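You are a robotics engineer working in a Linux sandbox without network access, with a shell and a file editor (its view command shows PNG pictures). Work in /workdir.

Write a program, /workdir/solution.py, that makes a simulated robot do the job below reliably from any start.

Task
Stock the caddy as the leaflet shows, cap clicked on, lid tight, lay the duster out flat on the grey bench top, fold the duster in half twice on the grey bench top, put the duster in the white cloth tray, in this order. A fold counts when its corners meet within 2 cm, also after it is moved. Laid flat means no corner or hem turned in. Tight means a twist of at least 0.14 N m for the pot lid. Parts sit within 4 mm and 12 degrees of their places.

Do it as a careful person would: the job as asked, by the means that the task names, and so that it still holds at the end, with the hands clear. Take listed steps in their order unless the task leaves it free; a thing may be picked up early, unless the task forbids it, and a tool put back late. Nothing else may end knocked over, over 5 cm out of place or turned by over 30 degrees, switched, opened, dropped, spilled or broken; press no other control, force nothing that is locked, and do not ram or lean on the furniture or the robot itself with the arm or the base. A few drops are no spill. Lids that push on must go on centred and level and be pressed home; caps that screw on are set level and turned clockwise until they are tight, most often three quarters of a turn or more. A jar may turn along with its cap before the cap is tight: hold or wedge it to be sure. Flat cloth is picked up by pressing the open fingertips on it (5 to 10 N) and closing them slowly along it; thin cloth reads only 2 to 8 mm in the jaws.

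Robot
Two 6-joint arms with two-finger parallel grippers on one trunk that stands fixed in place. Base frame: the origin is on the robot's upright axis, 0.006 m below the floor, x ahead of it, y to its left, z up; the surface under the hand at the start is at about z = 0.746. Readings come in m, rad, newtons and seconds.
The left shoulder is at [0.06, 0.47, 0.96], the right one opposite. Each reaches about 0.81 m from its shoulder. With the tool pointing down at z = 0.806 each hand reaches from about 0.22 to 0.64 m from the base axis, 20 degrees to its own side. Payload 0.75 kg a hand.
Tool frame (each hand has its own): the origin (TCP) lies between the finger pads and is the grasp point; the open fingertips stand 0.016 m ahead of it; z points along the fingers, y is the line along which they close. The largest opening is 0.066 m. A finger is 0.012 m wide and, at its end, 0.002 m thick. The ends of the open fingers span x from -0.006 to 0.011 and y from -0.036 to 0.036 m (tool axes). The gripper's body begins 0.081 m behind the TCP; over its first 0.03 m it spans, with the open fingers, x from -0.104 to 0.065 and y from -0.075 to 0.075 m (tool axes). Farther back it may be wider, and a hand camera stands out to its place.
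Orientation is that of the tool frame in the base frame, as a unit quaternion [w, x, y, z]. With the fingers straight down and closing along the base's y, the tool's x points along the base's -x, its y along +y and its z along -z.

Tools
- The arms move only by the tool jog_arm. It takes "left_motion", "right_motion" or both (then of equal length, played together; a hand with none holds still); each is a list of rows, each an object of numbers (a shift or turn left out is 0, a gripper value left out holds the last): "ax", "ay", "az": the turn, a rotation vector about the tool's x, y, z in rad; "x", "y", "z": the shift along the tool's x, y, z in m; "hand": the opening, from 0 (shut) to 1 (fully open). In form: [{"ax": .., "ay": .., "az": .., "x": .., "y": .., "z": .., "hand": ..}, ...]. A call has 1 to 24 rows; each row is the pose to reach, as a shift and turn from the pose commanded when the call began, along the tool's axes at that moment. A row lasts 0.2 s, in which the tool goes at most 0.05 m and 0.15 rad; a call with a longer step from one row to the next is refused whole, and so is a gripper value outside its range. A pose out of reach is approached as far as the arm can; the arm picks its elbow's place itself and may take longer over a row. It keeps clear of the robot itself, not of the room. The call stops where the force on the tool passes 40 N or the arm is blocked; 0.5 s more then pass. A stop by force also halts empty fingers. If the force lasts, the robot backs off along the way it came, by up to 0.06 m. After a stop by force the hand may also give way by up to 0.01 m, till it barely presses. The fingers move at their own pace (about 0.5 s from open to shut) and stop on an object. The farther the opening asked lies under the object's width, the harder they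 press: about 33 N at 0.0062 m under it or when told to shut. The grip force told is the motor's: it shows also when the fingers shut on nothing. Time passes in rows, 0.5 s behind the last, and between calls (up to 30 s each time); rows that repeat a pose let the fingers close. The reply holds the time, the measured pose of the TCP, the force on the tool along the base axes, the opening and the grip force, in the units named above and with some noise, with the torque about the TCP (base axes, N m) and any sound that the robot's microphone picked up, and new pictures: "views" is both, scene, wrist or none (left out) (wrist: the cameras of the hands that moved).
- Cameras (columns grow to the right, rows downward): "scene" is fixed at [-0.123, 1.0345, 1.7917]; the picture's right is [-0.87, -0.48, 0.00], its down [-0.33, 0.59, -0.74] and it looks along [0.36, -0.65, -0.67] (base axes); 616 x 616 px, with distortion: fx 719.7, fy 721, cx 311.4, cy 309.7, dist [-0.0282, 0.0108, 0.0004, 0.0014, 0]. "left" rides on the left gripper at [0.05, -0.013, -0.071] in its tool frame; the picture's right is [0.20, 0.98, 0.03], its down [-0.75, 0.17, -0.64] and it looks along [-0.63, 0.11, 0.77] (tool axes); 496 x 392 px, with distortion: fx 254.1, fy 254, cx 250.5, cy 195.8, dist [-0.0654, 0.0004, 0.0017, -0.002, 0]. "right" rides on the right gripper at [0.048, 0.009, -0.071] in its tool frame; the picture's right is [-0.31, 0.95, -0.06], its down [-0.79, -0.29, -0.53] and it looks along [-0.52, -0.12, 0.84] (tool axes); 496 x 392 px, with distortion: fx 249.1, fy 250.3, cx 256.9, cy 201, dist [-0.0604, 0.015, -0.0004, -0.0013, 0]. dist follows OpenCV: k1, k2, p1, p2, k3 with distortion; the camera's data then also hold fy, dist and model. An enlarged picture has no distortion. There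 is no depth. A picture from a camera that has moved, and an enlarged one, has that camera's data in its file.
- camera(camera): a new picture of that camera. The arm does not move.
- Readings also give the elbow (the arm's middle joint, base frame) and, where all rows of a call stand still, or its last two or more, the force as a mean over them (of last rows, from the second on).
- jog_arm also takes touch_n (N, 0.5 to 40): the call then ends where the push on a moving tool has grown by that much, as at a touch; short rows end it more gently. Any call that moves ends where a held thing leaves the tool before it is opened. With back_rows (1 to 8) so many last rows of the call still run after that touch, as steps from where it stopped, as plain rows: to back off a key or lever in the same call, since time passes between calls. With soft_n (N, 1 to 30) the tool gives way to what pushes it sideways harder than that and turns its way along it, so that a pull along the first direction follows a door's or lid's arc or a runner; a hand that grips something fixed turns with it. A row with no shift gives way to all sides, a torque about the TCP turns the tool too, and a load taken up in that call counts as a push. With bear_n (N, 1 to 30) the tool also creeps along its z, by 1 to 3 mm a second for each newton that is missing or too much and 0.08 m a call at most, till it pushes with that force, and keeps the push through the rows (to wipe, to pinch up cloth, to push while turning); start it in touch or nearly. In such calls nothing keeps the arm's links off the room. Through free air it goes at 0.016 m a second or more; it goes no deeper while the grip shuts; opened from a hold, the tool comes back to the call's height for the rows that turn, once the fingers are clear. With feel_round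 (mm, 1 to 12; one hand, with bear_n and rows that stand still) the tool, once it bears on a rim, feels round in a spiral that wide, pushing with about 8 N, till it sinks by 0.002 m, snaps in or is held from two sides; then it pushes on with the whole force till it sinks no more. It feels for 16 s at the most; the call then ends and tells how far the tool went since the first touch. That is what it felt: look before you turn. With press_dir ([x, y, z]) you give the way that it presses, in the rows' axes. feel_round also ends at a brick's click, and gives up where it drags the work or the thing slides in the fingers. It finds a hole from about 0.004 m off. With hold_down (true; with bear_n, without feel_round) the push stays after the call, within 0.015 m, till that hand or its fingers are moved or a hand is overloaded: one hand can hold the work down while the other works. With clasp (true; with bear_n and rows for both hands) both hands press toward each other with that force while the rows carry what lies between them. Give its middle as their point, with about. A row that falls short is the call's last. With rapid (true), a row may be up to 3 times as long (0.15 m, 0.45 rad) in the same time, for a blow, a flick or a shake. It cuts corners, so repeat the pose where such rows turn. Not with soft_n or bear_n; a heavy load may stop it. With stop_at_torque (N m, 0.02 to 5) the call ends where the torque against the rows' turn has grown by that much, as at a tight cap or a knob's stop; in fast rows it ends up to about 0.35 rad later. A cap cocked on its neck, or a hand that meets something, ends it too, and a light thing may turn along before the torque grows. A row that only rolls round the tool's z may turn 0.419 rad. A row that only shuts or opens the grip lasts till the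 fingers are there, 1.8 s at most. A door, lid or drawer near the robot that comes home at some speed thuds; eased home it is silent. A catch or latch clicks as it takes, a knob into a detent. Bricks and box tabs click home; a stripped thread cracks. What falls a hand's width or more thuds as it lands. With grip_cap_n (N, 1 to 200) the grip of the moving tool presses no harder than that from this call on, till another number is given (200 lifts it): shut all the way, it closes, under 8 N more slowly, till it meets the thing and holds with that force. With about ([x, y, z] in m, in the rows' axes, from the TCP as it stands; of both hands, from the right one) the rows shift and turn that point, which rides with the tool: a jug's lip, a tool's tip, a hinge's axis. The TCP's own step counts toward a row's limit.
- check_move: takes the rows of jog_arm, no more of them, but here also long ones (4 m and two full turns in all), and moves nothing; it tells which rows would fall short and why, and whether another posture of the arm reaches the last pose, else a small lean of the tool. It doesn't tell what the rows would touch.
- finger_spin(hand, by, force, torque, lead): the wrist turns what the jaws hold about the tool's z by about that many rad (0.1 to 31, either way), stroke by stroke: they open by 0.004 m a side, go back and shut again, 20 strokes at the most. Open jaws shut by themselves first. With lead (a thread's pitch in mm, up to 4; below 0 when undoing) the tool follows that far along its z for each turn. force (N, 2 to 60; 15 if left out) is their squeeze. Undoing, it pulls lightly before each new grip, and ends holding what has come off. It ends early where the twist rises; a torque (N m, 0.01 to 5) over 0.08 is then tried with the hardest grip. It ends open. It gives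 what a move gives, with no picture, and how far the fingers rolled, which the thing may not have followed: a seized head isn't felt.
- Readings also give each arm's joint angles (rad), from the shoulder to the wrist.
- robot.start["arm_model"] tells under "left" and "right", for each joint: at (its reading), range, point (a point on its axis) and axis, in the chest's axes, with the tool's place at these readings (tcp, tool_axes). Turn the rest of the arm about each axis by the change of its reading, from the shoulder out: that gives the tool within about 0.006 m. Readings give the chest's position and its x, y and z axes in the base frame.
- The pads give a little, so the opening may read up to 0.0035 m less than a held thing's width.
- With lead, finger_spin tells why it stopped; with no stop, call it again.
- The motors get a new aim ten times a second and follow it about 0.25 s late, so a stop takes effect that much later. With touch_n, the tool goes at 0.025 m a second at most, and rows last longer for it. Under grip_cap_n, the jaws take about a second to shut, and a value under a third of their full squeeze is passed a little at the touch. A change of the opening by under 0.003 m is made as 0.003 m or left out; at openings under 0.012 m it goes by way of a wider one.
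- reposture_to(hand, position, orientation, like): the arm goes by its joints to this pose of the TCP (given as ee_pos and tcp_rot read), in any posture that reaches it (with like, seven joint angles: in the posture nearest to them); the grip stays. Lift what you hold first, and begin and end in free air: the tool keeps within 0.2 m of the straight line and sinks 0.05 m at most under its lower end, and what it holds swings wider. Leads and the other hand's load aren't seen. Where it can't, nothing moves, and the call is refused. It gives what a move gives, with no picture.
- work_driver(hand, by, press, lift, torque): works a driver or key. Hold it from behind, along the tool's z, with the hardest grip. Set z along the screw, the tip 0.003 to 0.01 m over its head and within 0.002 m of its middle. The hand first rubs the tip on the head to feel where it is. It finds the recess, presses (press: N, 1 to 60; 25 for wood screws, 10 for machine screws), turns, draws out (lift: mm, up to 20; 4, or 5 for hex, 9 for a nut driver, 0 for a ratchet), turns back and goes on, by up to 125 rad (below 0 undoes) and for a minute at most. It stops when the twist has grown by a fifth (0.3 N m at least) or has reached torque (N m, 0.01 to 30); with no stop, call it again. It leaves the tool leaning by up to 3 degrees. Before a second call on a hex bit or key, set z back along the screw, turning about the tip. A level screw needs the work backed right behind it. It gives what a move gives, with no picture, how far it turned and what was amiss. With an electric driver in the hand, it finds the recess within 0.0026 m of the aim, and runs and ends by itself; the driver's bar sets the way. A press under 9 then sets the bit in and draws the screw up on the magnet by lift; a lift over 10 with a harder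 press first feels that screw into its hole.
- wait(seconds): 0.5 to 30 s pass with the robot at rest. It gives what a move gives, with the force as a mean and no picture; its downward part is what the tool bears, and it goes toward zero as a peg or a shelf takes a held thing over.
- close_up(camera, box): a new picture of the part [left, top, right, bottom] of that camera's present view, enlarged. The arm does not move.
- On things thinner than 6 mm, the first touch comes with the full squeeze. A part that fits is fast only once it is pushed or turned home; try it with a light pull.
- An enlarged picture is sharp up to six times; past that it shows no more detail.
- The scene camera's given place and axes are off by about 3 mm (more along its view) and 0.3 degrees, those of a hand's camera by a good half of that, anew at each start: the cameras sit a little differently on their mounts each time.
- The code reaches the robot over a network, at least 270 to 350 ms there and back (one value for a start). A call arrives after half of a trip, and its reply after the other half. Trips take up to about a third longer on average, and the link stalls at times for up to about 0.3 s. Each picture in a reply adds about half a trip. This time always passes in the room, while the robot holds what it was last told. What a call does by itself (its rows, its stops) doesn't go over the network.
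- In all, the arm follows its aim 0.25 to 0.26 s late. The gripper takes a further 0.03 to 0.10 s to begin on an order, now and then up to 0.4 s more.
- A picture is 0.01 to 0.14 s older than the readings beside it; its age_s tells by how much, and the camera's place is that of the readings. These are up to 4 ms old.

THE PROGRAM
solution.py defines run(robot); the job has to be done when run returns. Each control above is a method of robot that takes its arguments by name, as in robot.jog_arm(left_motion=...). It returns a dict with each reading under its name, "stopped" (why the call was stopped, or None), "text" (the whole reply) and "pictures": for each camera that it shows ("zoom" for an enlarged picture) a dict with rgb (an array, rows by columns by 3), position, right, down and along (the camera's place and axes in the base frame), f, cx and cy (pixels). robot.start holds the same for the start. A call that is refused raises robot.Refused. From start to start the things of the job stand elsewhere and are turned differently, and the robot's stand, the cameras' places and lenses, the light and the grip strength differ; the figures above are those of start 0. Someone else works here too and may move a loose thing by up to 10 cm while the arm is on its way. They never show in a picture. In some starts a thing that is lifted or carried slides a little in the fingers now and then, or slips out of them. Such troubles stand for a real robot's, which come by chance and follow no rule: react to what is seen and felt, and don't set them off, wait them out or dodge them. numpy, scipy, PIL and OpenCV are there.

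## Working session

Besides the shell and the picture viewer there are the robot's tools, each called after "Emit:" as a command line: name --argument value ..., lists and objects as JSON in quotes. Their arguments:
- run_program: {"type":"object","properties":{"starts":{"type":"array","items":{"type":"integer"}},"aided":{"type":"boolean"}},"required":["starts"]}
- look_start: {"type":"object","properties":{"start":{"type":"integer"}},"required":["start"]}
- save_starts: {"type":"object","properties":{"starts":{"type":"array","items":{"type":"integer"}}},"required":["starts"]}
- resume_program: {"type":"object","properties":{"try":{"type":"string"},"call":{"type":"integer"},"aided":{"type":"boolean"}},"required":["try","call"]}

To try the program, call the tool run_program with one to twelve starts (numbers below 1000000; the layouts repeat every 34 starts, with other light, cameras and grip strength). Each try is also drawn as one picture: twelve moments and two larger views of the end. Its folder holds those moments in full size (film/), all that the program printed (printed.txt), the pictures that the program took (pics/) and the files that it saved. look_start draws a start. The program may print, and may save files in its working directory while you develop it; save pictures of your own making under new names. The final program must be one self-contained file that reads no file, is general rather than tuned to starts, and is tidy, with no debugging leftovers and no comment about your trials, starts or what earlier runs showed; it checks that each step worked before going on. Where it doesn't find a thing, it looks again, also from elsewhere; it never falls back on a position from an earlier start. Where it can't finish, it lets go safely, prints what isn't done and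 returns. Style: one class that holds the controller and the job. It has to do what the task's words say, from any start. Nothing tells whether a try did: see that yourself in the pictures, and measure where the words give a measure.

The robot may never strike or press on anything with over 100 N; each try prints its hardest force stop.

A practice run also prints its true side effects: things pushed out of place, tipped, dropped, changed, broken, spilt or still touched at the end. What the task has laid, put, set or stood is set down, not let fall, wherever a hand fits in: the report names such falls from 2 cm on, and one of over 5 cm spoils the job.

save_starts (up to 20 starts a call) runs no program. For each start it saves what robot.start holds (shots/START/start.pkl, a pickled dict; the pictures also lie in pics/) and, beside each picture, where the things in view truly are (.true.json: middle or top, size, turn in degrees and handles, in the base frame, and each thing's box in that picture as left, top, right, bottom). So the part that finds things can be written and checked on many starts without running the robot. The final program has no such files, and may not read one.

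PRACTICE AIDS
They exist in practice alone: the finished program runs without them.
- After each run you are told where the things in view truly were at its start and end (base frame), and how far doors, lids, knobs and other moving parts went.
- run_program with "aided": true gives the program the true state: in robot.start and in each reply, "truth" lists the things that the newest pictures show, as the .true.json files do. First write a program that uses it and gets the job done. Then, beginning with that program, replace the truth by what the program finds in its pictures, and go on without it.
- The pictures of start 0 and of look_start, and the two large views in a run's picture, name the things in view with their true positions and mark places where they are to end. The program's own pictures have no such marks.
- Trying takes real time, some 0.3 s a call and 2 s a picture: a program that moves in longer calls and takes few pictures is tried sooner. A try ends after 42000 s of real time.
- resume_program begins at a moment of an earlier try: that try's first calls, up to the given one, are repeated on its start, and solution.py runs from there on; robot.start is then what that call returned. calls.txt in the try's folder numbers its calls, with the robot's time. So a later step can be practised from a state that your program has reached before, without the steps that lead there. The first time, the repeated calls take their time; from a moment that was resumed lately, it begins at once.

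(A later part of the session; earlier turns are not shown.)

```bash
cd /workdir && export PYTHONPATH=$PYTHONPATH:.; cat > tmp/rim.py <<'E'
from dev.util import *
def seen(run,n):
    j=state(run,f'{n}_seen');Vs=views(run);vs=[load(Vs[n-1]),load(Vs[n])]
    grid=level_grid(flat(j.place['duster'][:3,3])+j.level*UP,.3,.0015)
    return j,rim_of(np.maximum(j.cloth_chart(vs,grid+.002*UP),0),grid),vs
E
cat > tmp/t32.py <<'E'
from tmp.rim import *
for run,n in (('128_start119',528),('128_start114',718),('128_start117',564)):
    j,rim,_=seen(run,n);corners=j.corners_of(rim,-1)
    o={hand: j.stances(hand, carry(corner, [0.13, 0.014 * SENSE[hand], 0]), corner[:3, 0]) for hand, corner in corners.items()}
    d=lambda h,p:'%5.2f%s'%(SENSE[h]*np.arcsin(p[1,2]),'c' if p[1,0]*SENSE[h]>0 else 'b')
    print(run,' '*4,*[d('right',p[0])+'(%4.1f)'%m for m,p in o['right']])
    for m,p in o['left']: print(d('left',p[0]),'(%4.1f)'%m,' '*4,*['%12.0f'%(1000*j.hand_gap(j.postures({'left':p[0],'right':r[0]}))) for _,r in o['right']])
E
python tmp/t32.py
```

```text
128_start119       0.00b( 1.2) -0.14b( 1.1)  0.14b( 1.1)  0.28b( 1.0) -0.28b( 0.8)  0.42b( 0.8)  0.56b( 0.7)  0.70b( 0.5)  0.00c( 0.5)  0.14c( 0.4) -0.14c( 0.4)  0.84b( 0.3)  0.28c( 0.3)  0.42c( 0.2) -0.28c( 0.2)  0.56c( 0.2)  0.70c( 0.1) -0.42c(-1.0) -0.42b(-1.0)
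-0.00b ( 1.2)                 5          -20            9           10          -49            4            3           18            5            5          -14           22            8            5          -43            7           12          -67          -70
-0.14b ( 1.1)               -20          -50            5            2          -78           -2            8           12          -14            5          -44           26            9            6          -73            3            7          -84          -80
 0.14b ( 1.1)                 9            9            3            5          -19            6            6            7           13           18           12           22           13            7          -13           22           33          -40          -45
 0.28b ( 1.0)                10            3            5            5           -5            7            9           22           20           26            5           43           20           28           -0           43           55          -19          -21
 0.42b ( 0.8)                 4            3            6            7          -13            3           24           45           31           35            8           67           38           50          -11           64           77          -14          -18
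-0.28b ( 0.7)               -49          -78          -19           -9          -89          -12          -16           -1          -43          -13          -72            7            8            6          -93            4            8          -78          -80
 0.56b ( 0.7)                 3           11            6            9          -10           24           44           65           49           50           22           87           58           71           -5           85           98          -27          -29
 0.70b ( 0.5)                18           12            7           22            5           45           65           87           62           68           43          109           78           92           14          105          119          -15          -21
-0.00c ( 0.4)                 5          -14           13           14          -43           23           40           62            7            8           -8           77           15           29          -37           44           59          -62          -65
 0.14c ( 0.4)                 5            5           18           26          -13           35           50           68            8           14            7           86           28           43           -8           58           72          -34          -39
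-0.14c ( 0.4)               -14          -44            8            3          -72            1           14           34           -8            7          -38           57            6           17          -67           31           45          -83          -81
 0.84b ( 0.3)                22           26           22           43            7           67           87          109           77           86           67          131           98          112           37          125          139            7            1
 0.28c ( 0.3)                 8            9           13           20            8           38           58           78           15           28            6           98           41           55           13           70           85           -6          -12
 0.42c ( 0.2)                 5            6            7           28            6           50           71           92           29           43           17          112           55           70           21           85          100           18            7
 0.56c ( 0.2)                 7            3           22           43            4           64           85          105           44           58           31          125           70           85           28          100          115           28            5
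 0.70c ( 0.1)                12            7           33           55            8           77           98          119           59           72           45          139           85          100           38          115          130           38            4
-0.28c ( 0.1)               -43          -73          -13           -6          -93          -12          -11            5          -37           -8          -67           28           13           21          -94           28           38          -75          -78
-0.42c (-1.6)               -67          -84          -40          -18          -66          -19          -26          -23          -62          -34          -83           -2           -6           18          -71           28           38          -72          -77
128_start114       0.00b( 1.2)  0.14b( 1.1) -0.14b( 1.1)  0.28b( 1.0)  0.42b( 0.8)  0.56b( 0.7) -0.28b( 0.5)  0.70b( 0.5)  0.00c( 0.4)  0.14c( 0.4) -0.14c( 0.3)  0.84b( 0.3)  0.28c( 0.3)  0.42c( 0.2)  0.56c( 0.2)  0.70c( 0.1) -0.28c(-0.1)
-0.00b ( 1.2)                 4            7          -23            8            2            3          -51           18            3            5          -17           22            7            4            8           11          -46
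 0.14b ( 1.1)                 7            1            7            4            6            7          -22            7           13           17           12           21           13            6           21           33          -16
-0.14b ( 1.1)               -23            7          -53            6            3           11          -81           11          -17            3          -47           25            8            4            4            8          -76
 0.28b ( 1.0)                 8            4            5            5            7            9           -5           21           19           27            7           42           20           27           42           54           -2
 0.42b ( 0.8)                 2            6            2            7            1           22          -10           44           27           34            6           66           38           49           63           76           -9
 0.56b ( 0.7)                 3            7           11            9           22           43          -12           64           45           49           18           86           57           70           84           97           -7
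-0.28b ( 0.6)               -52          -22          -82           -4           -9          -10          -88            4          -46          -16          -76            6            7            5            5            8          -94
 0.70b ( 0.5)                18            7           11           21           44           64            4           86           62           67           38          108           77           91          104          118            9
-0.00c ( 0.5)                 3           13          -17           19           28           45          -45           62            5            8          -11           76           14           27           42           57          -40
 0.14c ( 0.4)                 5           17            3           27           34           49          -16           67            8           12            5           85           26           41           56           71          -10
-0.14c ( 0.3)               -17           12          -47            8            7           19          -75           38          -11            5          -41           62            5           16           30           44          -70
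 0.84b ( 0.3)                22           21           25           42           66           86            6          108           76           85           62          130           97          111          124          138           32
 0.28c ( 0.3)                 7           13            8           20           38           57            7           77           14           26            5           97           40           54           69           84           12
 0.42c ( 0.2)                 4            6            4           27           49           70            5           91           27           41           16          111           54           69           84           99           20
 0.56c ( 0.2)                 8           21            4           42           63           84            5          104           42           56           30          124           69           84           98          113           27
 0.70c ( 0.1)                11           33            8           54           76           97            8          118           57           71           44          138           84           99          113          128           37
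-0.28c ( 0.0)               -46          -16          -76           -0           -7           -6          -93           10          -40          -10          -70           32           12           20           27           37          -98
128_start117       0.00b( 1.2)  0.14b( 1.1)  0.28b( 1.0)  0.42b( 0.8)  0.56b( 0.7) -0.14b( 0.6)  0.70b( 0.5)  0.00c( 0.4)  0.14c( 0.4)  0.84b( 0.4)  0.28c( 0.3)  0.42c( 0.2)  0.56c( 0.2)  0.70c( 0.1) -0.14c(-0.0)
 0.14b ( 1.0)                 8            4            5            5            5           -7            8           13           17           25           12            9           24           35           -1
 0.28b ( 1.0)                11            5            4            8           10            2           24           18           26           46           21           30           45           57            4
 0.42b ( 0.8)                 7            5            8            5           26            1           48           28           35           69           40           52           66           79            5
 0.56b ( 0.7)                 4            5           10           26           46           10           68           47           52           90           60           73           87          100           19
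-0.00b ( 0.7)                -7            8           -0            4            4          -37           17           -1            5           23            9            7            6           14          -31
 0.70b ( 0.5)                17            8           24           48           68           14           89           64           69          111           80           95          107          121           40
 0.84b ( 0.4)                23           25           46           69           90           28          111           79           88          133          100          114          127          141           64
 0.14c ( 0.3)                 5           15           18           33           52           -1           69            9           16           88           30           45           60           75            5
 0.28c ( 0.3)                 9           12           21           40           60            8           80           18           30          100           43           58           73           88            7
 0.42c ( 0.2)                 7            9           30           52           73            7           95           31           45          114           58           72           87          102           19
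 0.56c ( 0.2)                 6           24           45           66           87            2          107           46           60          127           73           87          102          117           34
 0.70c ( 0.1)                14           35           57           79          100            6          121           61           75          141           88          102          117          132           48
-0.00c ( 0.1)                -1           10            2            9           26          -31           49            5            9           72           18           31           46           61          -25
```

```bash
cd /workdir && export PYTHONPATH=$PYTHONPATH:.; grep -H "FAILED.*held thing left" runs/*/notes.txt | sed 's/stopped in row//; s/the commanded.*//; s/runs.//; s/.notes.txt//; s/: the held.*//' | grep -v "fold_duster\|put_away" | cut -c1-120; echo; ls -d runs/*/state_*stocked.pkl | sed 's/.*_start//; s/\/.*//' | sort -n | uniq | wc -l
```

```text
024_start15:[287 546.1] FAILED stock ('rod',)  5 (right hand)
024_start15:[316 604.5] FAILED stock ('rod',)  3 (right hand)
024_start15:[331 632.5] FAILED stock ('rod',)  3 (right hand)
024_start21:[268 504.6] FAILED stock ('rod',)  24 (right hand)
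027_start15:[326 598.5] FAILED stock ('rod',)  6 (right hand)
042_start17:[429 815.3] FAILED spread_duster ()  3 (left hand)
085_start22:[170 277.2] FAILED stock ('lid',)  5 (left hand)
085_start27:[334 628.9] FAILED stock ('rod',)  6 (right hand)
085_start3:[369 677.8] FAILED stock ('rod',)  6 (right hand)
095_start41:[313 581.5] FAILED stock ('brush',)  7 (right hand)
095_start41:[425 817.5] FAILED stock ('stone',)  6 (right hand)
095_start41:[446 856.3] FAILED stock ('stone',)  6 (right hand)
095_start41:[463 894.9] FAILED stock ('stone',)  13 (right hand)
096_start40:[313 593.7] FAILED ('brush',)  1 (right hand)
096_start56:[113 185.3] FAILED ('pot',)  6 (left hand)
125_start86:[882 1573.4] FAILED return_caddy  8 (left hand)
128_start124:[306 606.5] FAILED ('brush',)  20 (left hand)

81
```

```bash
cd /workdir && export PYTHONPATH=$PYTHONPATH:.; cp -r src src_bak_128; cat > tmp/e1.py <<'E'
from dev.ed import *
sub('35_plan.py','''        points = hand_points(0.03)[hand_points(0.03)[:, 2] < -0.05]
        left''','''        points = hand_points(0.03)
        points = np.vstack([points[points[:, 2] < -0.05], points[points[:, 2] >= -0.05][::5]])
        left''')
sub('70_cloth.py','''        pair = self.pair_up({hand: self.stances(hand, carry(corner, [0.13, 0.014 * SENSE[hand], 0]), corner[:3, 0])
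                             for hand, corner in corners.items()})
''','''        middle = between(*corners.values(), 0.5)

        def keeps_to_its_half(hand, tips):
            return (SENSE[hand] * carry(inverse(middle) @ tips, hand_points(OPENING) - TIPS)[:, 1]).max() < -0.008

        pair = self.pair_up({hand: [option for option in self.stances(hand, carry(corner, [0.13, 0.014 * SENSE[hand], 0]), corner[:3, 0])
                                    if keeps_to_its_half(hand, option[1][0])] for hand, corner in corners.items()})
''')
sub('60_stock.py','if height < home + 0.002 or name == "cap":','if height < home + (0.0035 if name in BARS else 0.002) or name == "cap":')
sub('60_stock.py','''        scores = np.mean([agreement(view, outline, slides, 0.002) for view in views], 0)
        score, frame = polish(views, outline, slides[scores.argmax()], spread, pivot)
        return max(options + [(score - 0.04, frame)], key=lambda entry: entry[0])
''','''        scores = np.mean([agreement(view, outline, slides, 0.002) for view in views], 0)
        score, frame = polish(views, outline, slides[(scores - doubt(slides)).argmax()], spread, pivot)
        return max(options + [(score - 0.04, frame)], key=lambda entry: entry[0] - doubt(entry[1]))
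''')
sub('60_stock.py','''        """The pose of a held part, which may have slid or swung between the pads: (score, pose)."""
''','''        """The pose of a held part, which may have slid or swung between the pads: (score, pose)."""
        def doubt(frames):
            """A bar that is seen end on has so small an outline that the fingers' edges may fit it."""
            sights = [unit(frames[..., :3, 3] - view["eye"]) for view in views]
            return 0.2 * (name in BARS) * ramp(length(np.cross(sights, frames[..., :3, 2])).min(0), 0.25, 0.15)

''')
sub('60_stock.py','''        option = self.best_carry(self.stocker, name, self.seat(name), ("caddy", SEATS[name][0]), grips[:-1])
        if option:
            return self.pick(self.stocker, name, option[1])
''','''        seat, skip = self.seat(name), ("caddy", SEATS[name][0])
        option = self.best_carry(self.stocker, name, seat, skip, grips[:-1])
        if option:
            return self.pick(self.stocker, name, option[1])
        if self.seated and not any(self.best_placing(self.stocker, (name, grip), seat, skip) for _, grip in grips[:-1]):
            spot = carry(inverse(self.place["caddy"]), seat[:3, 3])
            return self.tow_toward(lambda caddy: abs(length(flat(carry(caddy, spot) - SHOULDER[self.stocker])) - 0.6))
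''')
put('70_cloth.py','tows','''
    def tows(self):
        """The tows that keep the caddy on the bench and clear of the other things: (part to hold, shift)."""
        others = set(self.place) - {"caddy", "duster", *self.seated}
        for name, way in itertools.product([name for name in TOW_AT if name in self.seated], np.arange(-5, 6) * 0.15):
            for far in np.arange(0.04, 0.33, 0.03):
                shift = far * np.sign(HOLES[SEATS[name][0]][0]) * heading(bearing(self.place["caddy"][:, 0]) + way)
                edge = even_ring(self.caddy_corners(self.towed(name, shift))[:4], 0.02)
                if self.bench_margin(edge).min() < 0.03 or any(distance_to(thing, self.place[thing], edge).min() < 0.03 for thing in others):
                    break
                yield name, shift

    def tow_toward(self, astray):
        """Tow the caddy to where it is least astray, if that is much better than where it stands."""
        tows = sorted((tow for tow in self.tows() if astray(self.towed(*tow)) < astray(self.place["caddy"]) - 0.02),
                      key=lambda tow: astray(self.towed(*tow)))
        tow = next(((*tow, *towing) for tow in tows[:20] for towing in [self.towing(*tow)] if towing), None)
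        if tow:
            self.tow_caddy(*tow)
''')
put('70_cloth.py','return_caddy','''
    def return_caddy(self):
        """Draw the caddy back to where it stood before it was towed."""
        for _ in range(0 if self.caddy_home is None else 3):
            self.tow_toward(lambda caddy: length(self.caddy_corners(caddy) - self.caddy_corners(self.caddy_home)).mean())
''')
sub('70_cloth.py','''        if self.caddy_home is None:
            self.caddy_home = self.place["caddy"]
        for left''','''        for left''')
sub('70_cloth.py','''        hand, before = self.stocker, self.seat(name)[:3, 3]
''','''        hand, before = self.stocker, self.seat(name)[:3, 3]
        if self.caddy_home is None:
            self.caddy_home = self.place["caddy"]
''')
sub('90_job.py','''                self.lost[self.held[hand][0]] = flat(self.load_pose(hand)[:3, 3]) + self.level * UP
                self.held[hand] = None
''','''                name, spot = self.held[hand][0], flat(self.load_pose(hand)[:3, 3])
                self.held[hand], self.lost[name] = None, spot + self.level * UP
                if name != "cap" and length(spot - flat(self.seat(name)[:3, 3])) < 0.02:
                    self.seated.append(name)
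''')
E
python tmp/e1.py && python build.py - && cat > tmp/t33.py <<'E'
from dev.util import *
# refit of held bars from logs
for run,ns in (('128_start115',(356,367,377)),):
    j=state(run,'part');Vs=views(run);log={e['n']:e for e in pickle.load(open(f'runs/{run}/log.pkl','rb'))}
    grip=None
    for n in ns:
        vs=[load(Vs[k]) for k in ((n-1,n) if n!=377 else (375,376))];tool=log[n]['tool']['left']
        if grip is None:
            lean=np.arccos(-tool[2,2]);grip=max((grip_of(.078,s*lean) for s in (-1,1)),key=lambda g:(tool@g)[2,2])
        g=tool@grip;s,f=j.fit_load(vs,'stone',g,.078*UP)
        print(n,s,np.degrees(turn_vector((inverse(g)@f)[:3,:3])),[length(np.cross(unit(f[:3,3]-v['eye']),f[:3,2])) for v in vs])
        g=g@hinge(about_y(-.7),.078*UP);s,f=j.fit_load(vs,'stone',g,.078*UP)
        print('  ',s,np.degrees(turn_vector((inverse(g)@f)[:3,:3])),[length(np.cross(unit(x[:3,3]-v['eye']),x[:3,2])) for v in vs for x in (g,f)])
m=j.mount['left'][:3,3]
for name in BARS: print(name,[(l,round(float(length(np.cross(unit(g[:3,3]-m),g[:3,2]))),2)) for l in LEANS for g in [grip_of(GRIP_AT[name],l)]])
j=state('128_start124','part');log={e['n']:e for e in pickle.load(open(f'runs/128_start124/log.pkl','rb'))};print(log[306]['tool']['left'],j.seat('brush')[:3,3])
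j=state('128_start121','part');j.tow_caddy=lambda *a:print('tow',a[:2]);j.fetch('pot')
E
python tmp/t33.py
```

```text
UNKNOWN in_tool
unused: {'work'} set()
356 0.5116645112137062 [ 1.15 -1.52  6.58] [np.float64(0.25699124542517715), np.float64(0.794547581285705)]
   0.5026236217172633 [ 2.33 39.39  4.28] [np.float64(0.13927981648401472), np.float64(0.2961084386530004), np.float64(0.8769086879378785), np.float64(0.802898640211697)]
367 0.35131559139879387 [ 0.92 -6.41  1.29] [np.float64(0.22342749131889703), np.float64(0.7951695765463436)]
   0.409905226610439 [  0.62 -21.74   1.59] [np.float64(0.14027068687538471), np.float64(0.28757849058118323), np.float64(0.8750358879396696), np.float64(0.937809978017582)]
377 0.6760852900131242 [-0.03 -5.17  1.04] [np.float64(0.23920543330270272), np.float64(0.8694699464096259)]
   0.6373807045345538 [ 0.57 34.87  0.57] [np.float64(0.14110394499324047), np.float64(0.2378518461682021), np.float64(0.7772356629201517), np.float64(0.871950758292215)]
brush [(0.0, 0.28), (0.2, 0.39), (-0.2, 0.18), (0.35, 0.46), (-0.4, 0.1), (0.5, 0.54), (0.65, 0.61), (0.8, 0.68), (0.95, 0.74)]
rod [(0.0, 0.26), (0.2, 0.36), (-0.2, 0.17), (0.35, 0.43), (-0.4, 0.09), (0.5, 0.5), (0.65, 0.56), (0.8, 0.63), (0.95, 0.69)]
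stone [(0.0, 0.27), (0.2, 0.37), (-0.2, 0.18), (0.35, 0.45), (-0.4, 0.09), (0.5, 0.52), (0.65, 0.59), (0.8, 0.65), (0.95, 0.72)]
[[-1.   -0.04  0.01  0.53]
 [-0.04  1.    0.    0.24]
 [-0.01  0.   -1.    0.87]
 [ 0.    0.    0.    1.  ]] [0.54 0.24 0.74]
tow ('can', array([-0.1 ,  0.08, -0.  ]))
```

```bash
cd /workdir && export PYTHONPATH=$PYTHONPATH:.; cat > tmp/e2.py <<'E'
from dev.ed import *
put('60_stock.py','fit_load','''
    @staticmethod
    def fit_load(views, name, guess, pivot):
        """The pose of a held part, which may have slid or swung between the pads: (score, pose).

        A swing that shows a bar end on is doubted, since the fingers' edges fit so small an outline.
        """
        outline, spread = outline_of(name, True), [0.015, 0.05, 0.05 * (name in BARS), 0.002, 0.0012, 0.003]
        rolls = (0.0, np.pi / 6) if name == "rod" else (0.0,)
        options = [polish(views, outline, guess @ pose(about_z(roll), 0), spread, pivot) for roll in rolls]
        slides = np.array([guess @ shifted(hinge(about_y(pitch), pivot), [x, 0, z]) for pitch, x, z in itertools.product(
            sorted(np.arange(-14, 15) * 0.06, key=abs), np.arange(-3, 4) * 0.003, np.arange(-6, 7) * 0.003)])
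        askew = np.min([length(np.cross(unit(slides[:, :3, 3] - view["eye"]), slides[:, :3, 2])) for view in views], 0)
        doubts = 0.04 + (name in BARS) * (0.15 * ramp(askew, 0.25, 0.15) + 0.06 * length(slides[:, :3, 2] - guess[:3, 2]))
        best = (np.mean([agreement(view, outline, slides, 0.002) for view in views], 0) - doubts).argmax()
        score, frame = polish(views, outline, slides[best], spread, pivot)
        return max(options + [(score - doubts[best], frame)], key=lambda entry: entry[0])
''')
sub('60_stock.py','''            self.check_load(hand)
            return self.load_pose(hand)[2, 2] > np.cos(0.12) and length((self.load_pose(hand) - self.seat(name))[:3, 3]) < 0.014
''','''            load = self.held[hand]
            self.check_load(hand)
            seen, self.held[hand] = self.load_pose(hand), load
            return seen[2, 2] > np.cos(0.12) and length((seen - self.seat(name))[:3, 3]) < 0.014
''')
E
python tmp/e2.py && python build.py - && python tmp/t33.py | head -6 | cut -c1-60;  grep -h "meet \|load .* polish" runs/12[0-9]*/notes.txt runs/09[56]*/notes.txt | grep -v "load \(can\|oil\|pot\|cap\|lid\)" | awk '{s=($3=="meet")?$4:$6; b=int(s*20)/20; c[$3" "b]++} END{for(k in c) print k,c[k]}' | sort | tr '\n' ';'; echo; python tmp/show.py 5 320 128_start116:f459,f492,f528,f561,f595 128_start123:f462,f497,f528,f561,f590 128_start118:f539,f564,f600 128_start120:f564,f592; bash tmp/f.sh 128_start116 492 562 | grep -v "span\|SNAP\|  *go "
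```

```text
UNKNOWN in_tool
unused: {'work'} set()
356 0.5116645112137062 [ 1.15 -1.52  6.58] [np.float64(0.256
   0.4603507137242525 [ 2.33 39.39  4.28] [np.float64(0.1392
367 0.35131559139879387 [ 0.92 -6.41  1.29] [np.float64(0.22
   0.43398974176253313 [ 0.08 -4.05 -0.42] [np.float64(0.140
377 0.6760852900131242 [-0.03 -5.17  1.04] [np.float64(0.239
   0.5942707280191026 [ 0.57 34.87  0.57] [np.float64(0.1411
>> 0 17;load 0.1 1;load 0.2 1;load 0.25 8;load 0.3 9;load 0.35 8;load 0.4 13;load 0.45 15;load 0.5 15;load 0.55 28;load 0.6 19;load 0.65 9;load 0.7 13;load 0.75 19;load 0.8 2;meet 0.4 2;meet 0.45 4;meet 0.5 9;meet 0.55 14;meet 0.6 16;meet 0.65 27;meet 0.7 28;meet 0.75 25;meet 0.8 8;
[492 949.2] cloth area 1.046 sides [388. 279. 342. 280.] dent 32 | (0.99, 12) [[235, -127, 7], [580, -151, 3], [601, 117, 1], [247, 141, 1]] 
[492 949.2] hem 2.1575 [ 0.58 -0.15] 0.5727 [0.6 0.12] 0.6988
[492 949.2] hem 3.43 [0.6 0.12] 0.6988 [0.25 0.14] 0.8278
[492 949.2] hem 1.4585 [0.25 0.14] 0.8278 [ 0.23 -0.13] 0.7734
[492 949.2] hem 2.5128 [ 0.23 -0.13] 0.7734 [ 0.58 -0.15] 0.5727
[492 949.2] grips -1 [0.6 0.12] [0.25 0.14] [2, 1] True
[494 954.3] aim left [-1.79 -0.13] 1.0
[495 954.3] aim right [ 1.54 -2.17] 1.0
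[499 963.5] pinch left 0.036 4.5 0.0 [-2. 0.8 -1.8] [-0.8 -1.56 5.83] [555.82 82.62] lean 0.42
[499 963.5] pinch right 0.036 4.5 0.0025 [ 1.2 5.5 -0.1] [-0.39 2.83 4.09] [286.43 101.74] lean 0.28
[504 972.5] pinch left 0.047 6.0 0.0019 [ 0.3 0.6 -2.5] [-0.39 -0.63 5.59] [544.76 72.3 ] lean 0.42
[509 981.6] pinch left 0.058 7.5 0.0022 [ 4.1 -1.9 -1.6] [0.29 0.47 3.84] [533.69 61.99] lean 0.42
[517 996.7] LAY 0.272 False
[528 1020.2] cloth area 1.006 sides [361. 276. 354. 276.] dent 29 | (0.98, 11) [[545, -190, 11], [489, 117, 1], [255, 139, 5], [278, -214, 1]] 
[528 1020.2] hem 3.2298 [0.25 0.14] 0.8861 [ 0.28 -0.21] 0.8288
[528 1020.2] hem 2.9174 [ 0.28 -0.21] 0.8288 [ 0.55 -0.19] 0.7655
[528 1020.2] grips -1 [0.25 0.14] [ 0.28 -0.21] [15, 19] True
[530 1024.6] aim left [ 0.85 -0.22] 1.0
[531 1024.6] aim right [0.76 2.02] 1.0
[535 1033.9] pinch left 0.036 4.5 0.0022 [ 2. -2. -1.7] [-2.15 0.09 2.4 ] [292.7 103.35] lean 0.14
[535 1033.9] pinch right 0.036 4.5 0.0025 [ 3. 3.3 -3.1] [-0.78 -0.78 3.31] [ 313.74 -169.23] lean 0.0
[540 1043.0] pinch left 0.047 6.0 0.0019 [ 1.8 -4.1 -1.8] [-1.25 -1.12 2.31] [304.34 93.69] lean 0.14
[545 1052.4] pinch left 0.058 7.5 0.0025 [-1.9 1. 2.7] [-2.34 -0.73 2.06] [315.98 84.03] lean 0.14
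[551 1062.2] LAY 0.272 True
[561 1081.9] cloth area 0.996 sides [358. 275. 356. 274.] dent 30 | (0.97, 12) [[531, -191, 11], [483, 117, 1], [255, 144, 1], [265, -205, 1]] 
[561 1081.9] hem 3.0143 [0.26 0.14] 0.7884 [ 0.27 -0.2 ] 0.8163
[561 1081.9] hem 1.827 [ 0.27 -0.2 ] 0.8163 [ 0.53 -0.19] 0.728
[561 1081.9] grips -1 [0.26 0.14] [ 0.27 -0.2 ] [15, 17] True
```

View /workdir/tmp/o.png

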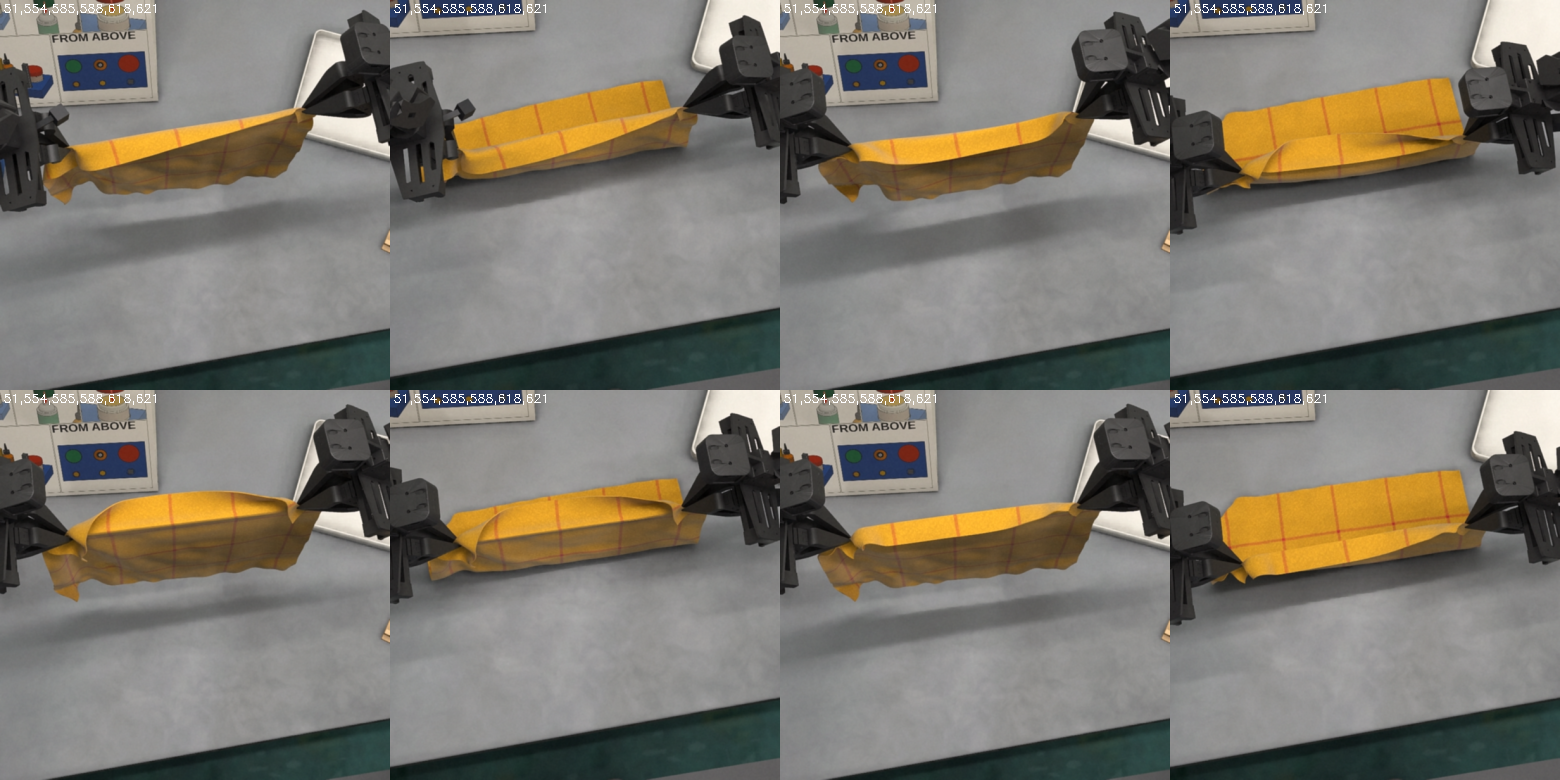

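```bash
cd /workdir && export PYTHONPATH=$PYTHONPATH:.; bash tmp/f.sh 128_start116 510 630 | grep "SNAP"; python tmp/show.py 4 390 128_start116:517,520,551,554,585,588,618,621
```

```text
[510 981.6] SNAP pinched [[256, -118, 9], [601, -126, 2], [552, 83, 21], [277, 106, 1]] [0.0022, 0.0025] [3, 3]
[517 996.7] SNAP hanging [[486, -187, 126], [477, 128, 141], [478, 74, 314], [471, -185, 350]] [0.0022, 0.0025] [356, 368]
[520 1002.1] SNAP flung [[574, -185, 11], [511, 115, 1], [469, 80, 101], [475, -181, 133]] [0.0022, 0.0025] [146, 151]
[523 1009.6] SNAP down [[559, -174, 11], [487, 126, 1], [337, 109, 1], [321, -200, 1]] [0.0022, 0.0025] [17, 8]
[546 1052.4] SNAP pinched [[546, -180, 11], [482, 125, 1], [300, 99, 1], [311, -182, 1]] [0.0025, 0.0025] [2, 3]
[551 1062.2] SNAP hanging [[488, -194, 122], [477, 116, 147], [465, 81, 336], [473, -183, 343]] [0.0025, 0.0025] [354, 357]
[554 1067.3] SNAP flung [[575, -195, 11], [532, 111, 1], [436, 80, 109], [449, -181, 118]] [0.0025, 0.0025] [126, 132]
[556 1073.7] SNAP down [[556, -189, 11], [497, 118, 1], [305, 103, 1], [318, -200, 1]] [0.0025, 0.0025] [2, 3]
[579 1114.7] SNAP pinched [[521, -183, 11], [472, 127, 1], [286, 99, 1], [304, -165, 1]] [0.0022, 0.0025] [2, 3]
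[585 1126.1] SNAP hanging [[479, -200, 127], [459, 110, 156], [453, 72, 336], [459, -176, 347]] [0.0022, 0.0022] [353, 359]
[588 1131.3] SNAP flung [[558, -204, 11], [514, 104, 1], [445, 72, 121], [458, -175, 131]] [0.0022, 0.0022] [137, 142]
[590 1137.7] SNAP down [[547, -195, 11], [490, 112, 1], [291, 103, 1], [307, -199, 1]] [0.0022, 0.0022] [2, 4]
[613 1178.0] SNAP pinched [[524, -199, 11], [482, 110, 1], [294, 97, 1], [295, -187, 1]] [0.0019, 0.0025] [2, 3]
[618 1187.8] SNAP hanging [[482, -202, 121], [464, 114, 143], [458, 87, 338], [470, -183, 343]] [0.0019, 0.0025] [353, 358]
[621 1192.8] SNAP flung [[570, -209, 11], [538, 99, 1], [430, 87, 112], [448, -182, 119]] [0.0019, 0.0025] [127, 134]
[623 1199.1] SNAP down [[553, -199, 10], [502, 108, 1], [305, 105, 1], [318, -200, 1]] [0.0019, 0.0025] [2, 5]
```

View /workdir/tmp/o.png

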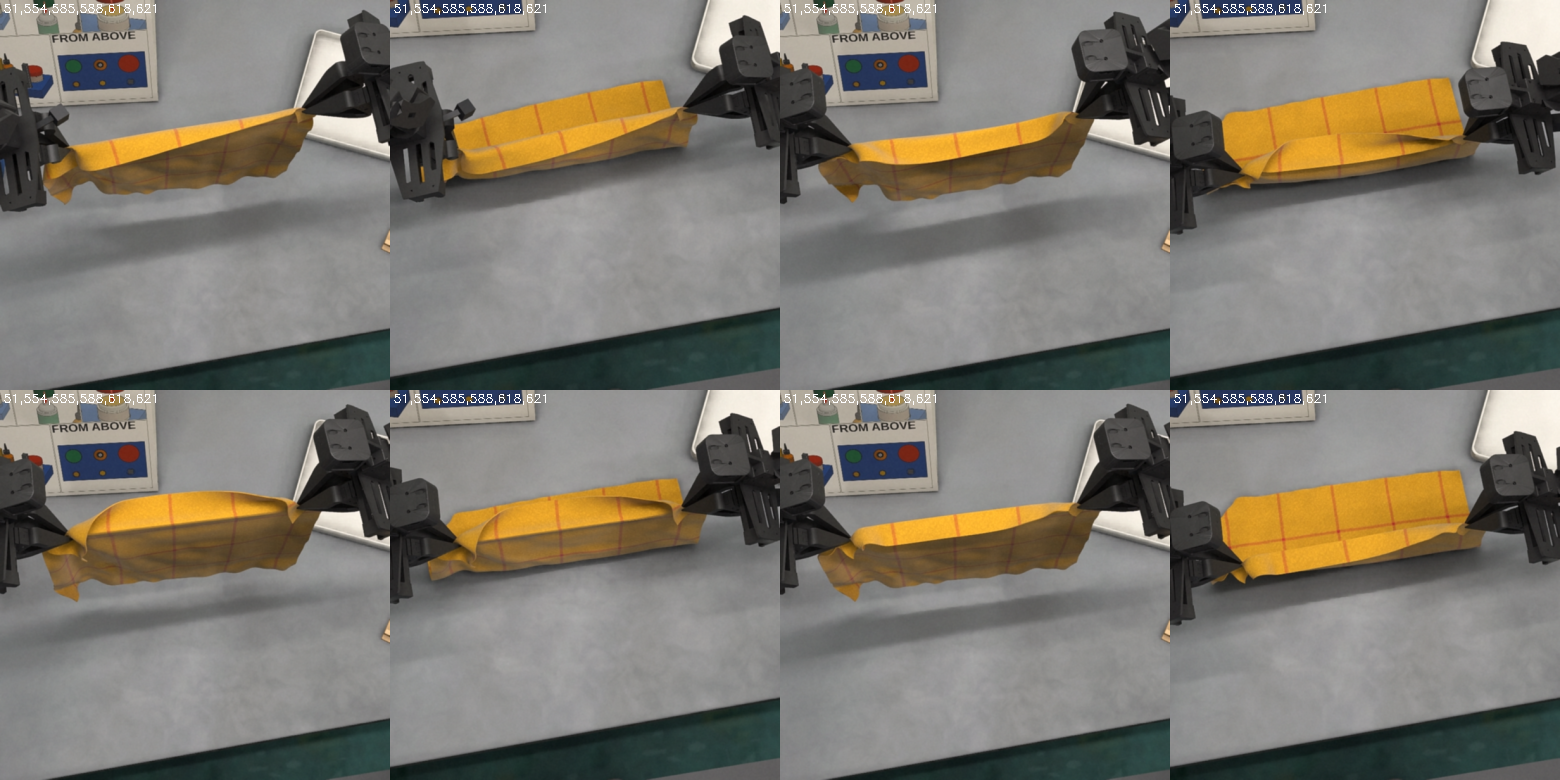

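```bash
cd /workdir && export PYTHONPATH=$PYTHONPATH:.; bash tmp/f.sh 128_start118 600 780 230 | grep "cloth area\|GRIP\|SNAP\|NO \|slid"; bash tmp/f.sh 128_start120 617 780 230 | grep "cloth area\|GRIP\|SNAP\|NO "; python - <<'E'
import glob,re,collections,numpy as np
S=collections.defaultdict(list)
for r in glob.glob('runs/128_*'):
    for l in open(r+'/notes.txt'):
        m=re.search(r'pinch (\w+) ([\d.]+) ([\d.]+) ([\d.]+)',l)
        if m: S[m[2],m[3]].append(int(round(float(m[4])*1e4)))
for k in sorted(S): print(k,sorted(S[k]))
E
python tmp/show.py 4 390 128_start118:650,651,738,775 128_start120:675,733,734,763
```

```text
[600 1125.8] cloth area 0.997 sides [357. 271. 356. 274.] dent 7 | (0.98, 14) [[315, 184, 1], [331, -171, 1], [595, -154, 1], [583, 196, 1]] 
[618 1158.8] slid left 0.018 [[318, 178, 1], [351, -171, 2], [592, -154, 1], [581, 195, 1]]
[634 1187.2] slid right 0.016 [[312, 174, 16], [326, -160, 8], [592, -154, 1], [581, 195, 1]]
[638 1194.3] GRIP left 0.0019 0.018 [[20, 7, -16]]
[638 1194.3] GRIP right 0.0015 0.016 [[16, 0, -12]]
[645 1205.8] SNAP down [[550, 190, 21], [566, -139, 17], [572, -147, 2], [556, 200, 1]] [0.0015, 0.0011] [10, 6]
[651 1219.9] cloth area 0.513 sides [363. 141. 356. 138.] dent 6 | (0.5, 23) [[542, 198, 23], [570, -147, 15], [572, -150, 1], [555, 199, 1]] ('GAP', [25, 14, 346, 349, 349, 346])
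[661 1243.3] cloth area 0.518 sides [362. 141. 359. 138.] dent 6 | (0.51, 21) [[312, 67, 21], [661, 55, 15], [664, 57, 1], [313, 79, 1]] ('GAP', [23, 14, 349, 351, 352, 349])
[689 1299.0] slid left 0.015 [[316, 66, 20], [658, 54, 15], [662, 56, 1], [314, 72, 10]]
[721 1361.3] slid right 0.016 [[318, 69, 22], [657, 46, 15], [661, 47, 1], [317, 72, 18]]
[725 1368.5] GRIP left 0.0027 0.015 [[14, -1, -19], [15, 3, -17]]
[725 1368.5] GRIP right 0.0023 0.016 []
[732 1381.5] SNAP down [[616, 46, 34], [616, 53, 15], [620, 55, 2], [620, 41, 35]] [0.0027, 0.0023] [16, 16]
[738 1395.7] cloth area 0.268 sides [179. 143. 179. 149.] dent 8 | (0.25, 21) [[625, 59, 1], [618, 57, 2], [620, 56, 1], [629, 55, 14]] ('GAP', [14, 2, 7, 15, 5, 16])
[744 1405.7] cloth area 0.268 sides [180. 147. 178. 146.] dent 10 | (0.25, 21) [[625, 59, 1], [618, 57, 2], [620, 56, 1], [629, 55, 14]] ('GAP', [14, 2, 7, 15, 5, 16])
[753 1425.6] cloth area 0.264 sides [177. 144. 182. 142.] dent 8 | (0.26, 22) [[383, 35, 2], [386, 29, 2], [387, 30, 1], [387, 39, 13]] ('GAP', [12, 1, 6, 15, 6, 14])
[762 1444.8] cloth area 0.268 sides [174. 147. 184. 146.] dent 8 | (0.26, 22) [[335, -63, 2], [343, -62, 2], [343, -61, 1], [335, -57, 12]] ('GAP', [11, 1, 8, 14, 8, 13])
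[769 1457.8] SNAP gripped [[330, -52, 2], [338, -54, 2], [337, -52, 1], [330, -47, 12]] [0.0657, 0.0091] [318, 7]
[775 1474.6] cloth area 0.251 sides [188. 137. 169. 138.] dent 8 | (0.26, 25) [[609, -193, 8], [603, -202, 7], [601, -203, 6], [601, -208, 22]] ('GAP', [22, 2, 10, 16, 12, 16])
[617 1121.1] cloth area 0.996 sides [355. 275. 353. 273.] dent 8 | (0.99, 8) [[553, -163, 2], [592, 186, 2], [320, 214, 1], [285, -136, 1]] 
[662 1202.4] GRIP left 0.0019 0.023 [[22, -3, -13]]
[662 1202.4] GRIP right 0.0019 0.023 [[13, 1, -21]]
[669 1213.3] SNAP down [[522, -158, 4], [557, 189, 1], [546, 177, 27], [504, -160, 25]] [0.0019, 0.0019] [10, 9]
[675 1227.7] cloth area 0.51 sides [358. 138. 361. 139.] dent 11 | (0.51, 13) [[523, -158, 3], [554, 192, 4], [558, 182, 12], [511, -166, 8]] ('GAP', [15, 13, 351, 351, 341, 360])
[685 1251.6] cloth area 0.512 sides [358. 138. 360. 140.] dent 10 | (0.52, 13) [[665, 49, 3], [315, 76, 4], [324, 79, 11], [672, 39, 8]] ('GAP', [13, 11, 351, 350, 342, 358])
[721 1317.8] GRIP left 0.0027 0.019 [[15, 0, -3], [6, -3, -16]]
[721 1317.8] GRIP right 0.0024 0.017 []
[728 1330.5] SNAP down [[610, 56, 3], [613, 31, 27], [599, 45, 31], [615, 46, 14]] [0.0024, 0.0024] [15, 16]
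[734 1344.5] cloth area 0.265 sides [177. 141. 183. 146.] dent 9 | (0.26, 20) [[613, 58, 1], [614, 51, 17], [611, 53, 8], [620, 48, 3]] ('GAP', [12, 9, 17, 11, 8, 15])
[740 1354.8] cloth area 0.269 sides [181. 142. 182. 149.] dent 8 | (0.26, 20) [[613, 58, 1], [614, 51, 17], [611, 53, 8], [620, 48, 3]] ('GAP', [12, 9, 17, 11, 8, 15])
[750 1377.9] cloth area 0.272 sides [184. 152. 178. 142.] dent 10 | (0.27, 20) [[325, -23, 1], [329, -18, 16], [329, -22, 8], [327, -11, 3]] ('GAP', [12, 8, 16, 12, 8, 14])
[757 1391.0] SNAP gripped [[318, -12, 1], [324, -13, 16], [322, -10, 9], [321, 0, 3]] [0.0656, 0.0038] [323, 5]
[763 1406.2] cloth area 0.249 sides [176. 140. 172. 139.] dent 7 | (0.26, 25) [[569, -283, 5], [568, -294, 20], [572, -285, 12], [577, -278, 7]] ('GAP', [9, 12, 18, 9, 7, 22])
('0.036', '4.5') [0, 0, 0, 0, 0, 0, 0, 0, 11, 18, 19, 22, 22, 22, 22, 22, 22, 23, 23, 23, 23, 24, 24, 24, 24, 25, 25, 25, 25, 25, 25, 26, 26, 26, 28, 30, 30, 30, 31, 35, 36, 48, 66, 77]
('0.044', '4.5') [0, 16, 20, 20, 22, 22, 22, 26, 29, 30, 37, 71]
('0.047', '6.0') [0, 15, 19, 19, 19, 19, 19, 19, 19, 19, 19, 19, 22, 24, 25, 38, 66]
('0.048', '3.0') [26, 38, 38, 42, 83, 91, 92]
('0.055', '6.0') [19, 22, 22, 22, 22, 26, 86]
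('0.058', '7.5') [19, 19, 19, 19, 22, 22, 22, 22, 23, 25, 26, 29]
('0.066', '7.5') [22]
```

View /workdir/tmp/o.png

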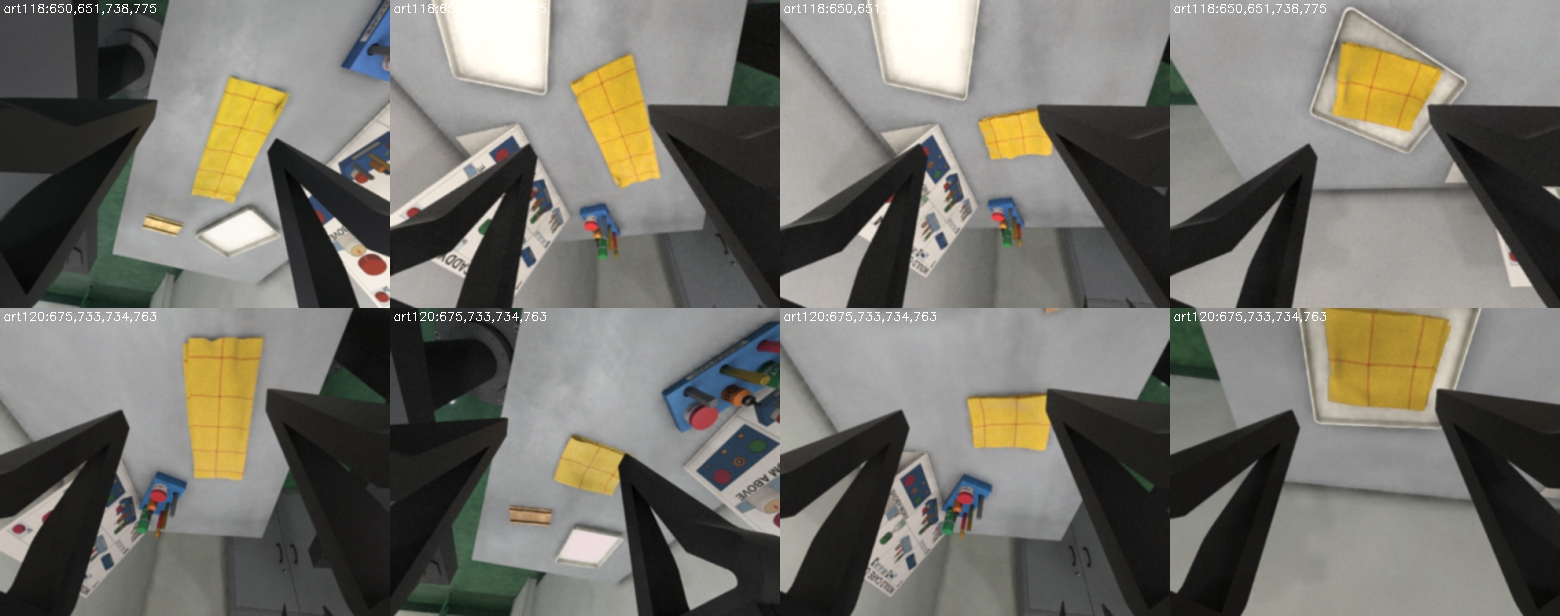

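```bash
cd /workdir && export PYTHONPATH=$PYTHONPATH:.; cat > tmp/gap2.py <<'E'
"""corners of layers 2..4 relative to the lowest, in the frame (u: away from last crease, v: toward the open side) after fold 2, before and after the tow"""
from dev.util import *
import re
A=[]
for g in sys.argv[1:]:
  for r in sorted(glob.glob('runs/'+g)):
    T=open(r+'/notes.txt').read()
    if 'MARK folded' not in T: continue
    log=pickle.load(open(r+'/log.pkl','rb'));tr={e['n']:t for e in log for t in e['reply'].get('truth',[]) if t['name']=='duster'}
    nf=int(re.search(r'\[(\d+) [\d.]+\] MARK folded',T)[1]);tow=re.findall(r'\[(\d+) [\d.]+\] tow ',T)
    if not tow: continue
    nt=int(tow[0]);seen=[int(x) for x in re.findall(r'\[(\d+) [\d.]+\] cloth area',T)]
    n1=max(n for n in seen if n<nf and n in tr);c=np.array(tr[n1]['own_corners'])
    n0=max(n for n in seen if n<nf and n in tr and tr[n]['lies_open']>.9);c0=np.array(tr[n0]['own_corners'])
    lo=list(np.argsort(-c0[:,0])[:2]);lo.sort(key=lambda i:-c[i,0]);order=[lo[0],3-lo[0],3-lo[1],lo[1]]
    row=[]
    for n in (nf,max(n for n in seen if n<=nt),max(seen)):
        t=tr[n];c=np.array(t['own_corners'])[order];d=unit(flat(c.mean(0)-t['centre']))
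        s=np.sign(np.array(tr[nf]['own_corners'])[:,1].mean()-tr[nf]['centre'][1]);u=about_z(-s*np.arctan2(136,177))@d;v=s*np.cross(UP,u)
        p=(c-c[0])@np.array([u,v,UP]).T*1000;row.append(p)
    A.append(row)
    m=lambda p:length(p[:,None]-p).max()
    print(r[5:],*['| '+' '.join('%3.0f,%3.0f,%2.0f'%tuple(x) for x in p[1:])+' (%2.0f/%2.0f)'%(m(flat(p)),m(p)) for p in row],re.findall(r'pinch \w+ 0.048 3.0 ([\d.]+)',T))
A=np.array(A)
for k in range(3): print('mean',A[:,k,1:].mean(0).round(1).ravel(),'sd',A[:,k,1:].std(0).round(1).ravel())
D=A[:,2]-A[:,1];print('tow ',D[:,1:].mean(0).round(1).ravel(),'sd',D[:,1:].std(0).round(1).ravel())
E
python tmp/gap2.py '126_*' '128_*'
```

```text
126_start103 |  -1, -4, 1  -0,  1, 2  -1,  1,12 ( 5/12) |  -0, -3, 1  -0,  2, 2  -1,  3,10 ( 6/11) |   1, -2, 1   2,  3, 1  -9,  7,12 (13/17) ['0.0086']
126_start111 |  -4, -3, 2  -4, -4, 6   0, -6, 8 ( 6/10) |  -5, -3, 2  -4, -3, 6  -1, -3, 8 ( 5/ 9) |  -1, -4, 2   2, -6, 5  -5, -2, 8 ( 8/ 9) ['0.008']
126_start113 |  -5, -2, 1  -2, -2, 2   0, -3,16 ( 5/16) |  -4, -3, 1  -0, -1, 2   0,  1,11 ( 6/12) |  -2, -2, 2   2, -3, 2  -7,  3,11 (10/13) ['0.0078']
128_start114 |  -2, -4, 2   2,-13, 7   2,-12,10 (13/16) |  -2, -3, 2   2,-10, 7   2, -9,10 (11/14) |  -0, -2, 2   2, -8, 7  -4, -5,13 ( 8/14) ['0.0092']
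128_start117 |  -0, -7, 2 -11, -2, 7  -7, -6, 9 (12/13) |  -1, -8, 2 -11, -1, 5  -8, -3, 7 (12/13) |  -1, -5, 2  -4, -1, 4 -11,  3, 7 (12/13) ['0.0026']
128_start118 |  -2,  1, 1   5,  3, 0   9, -1,13 (11/16) |  -1,  1, 1   6,  6, 1   9,  1,11 ( 9/14) |   2, -2, 1  12, -5, 2  -5, -1,16 (17/22) ['0.0091']
128_start120 |   8,-10, 2  -2, -5, 7   1, -7,16 (12/17) |   8, -9, 2  -2, -4, 7   1, -6,15 (12/16) |   6, -8, 2  -2, -3, 7 -11,  0,15 (18/22) ['0.0038']
128_start122 |  -3, -2, 1  -7, -1, 6   6,-10, 2 (16/16) |  -2, -2, 1  -8, -1, 4   8,-10, 0 (18/18) |  -1, -1, 1  -4,  1, 4   1, -4, 5 ( 7/ 7) ['0.0042']
128_start123 |   0, -1, 2   4,  2, 5   8, -8, 7 (11/13) |  -1, -1, 2   3,  3, 4   6, -6, 7 (10/11) |   1, -0, 1   8,  2, 3  -1, -6, 9 (12/13) ['0.0083']
128_start125 |  -0, -8, 2  -8, -2, 5  -7, -4, 9 (10/12) |  -2, -7, 2  -9, -0, 4  -8, -1, 9 (10/12) |  -2, -8, 2  -5, -2, 5 -14, -3, 9 (14/17) ['0.0038']
mean [-1.  -4.1  1.6 -2.2 -2.3  4.7  1.2 -5.5 10.2] sd [3.3 3.1 0.5 4.9 4.3 2.4 5.1 3.8 4. ]
mean [-1.  -3.9  1.6 -2.3 -1.   4.2  0.8 -3.5  8.8] sd [3.2 3.1 0.5 5.2 4.2 2.  5.6 4.2 3.7]
mean [ 0.1 -3.3  1.6  1.3 -2.2  4.  -6.3 -0.9 10.5] sd [2.2 2.5 0.5 5.3 3.2 1.9 4.5 3.8 3.4]
tow  [ 1.2  0.5  0.   3.5 -1.2 -0.2 -7.1  2.7  1.7] sd [1.6 1.4 0.4 2.2 3.5 0.7 3.2 3.2 2. ]
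```

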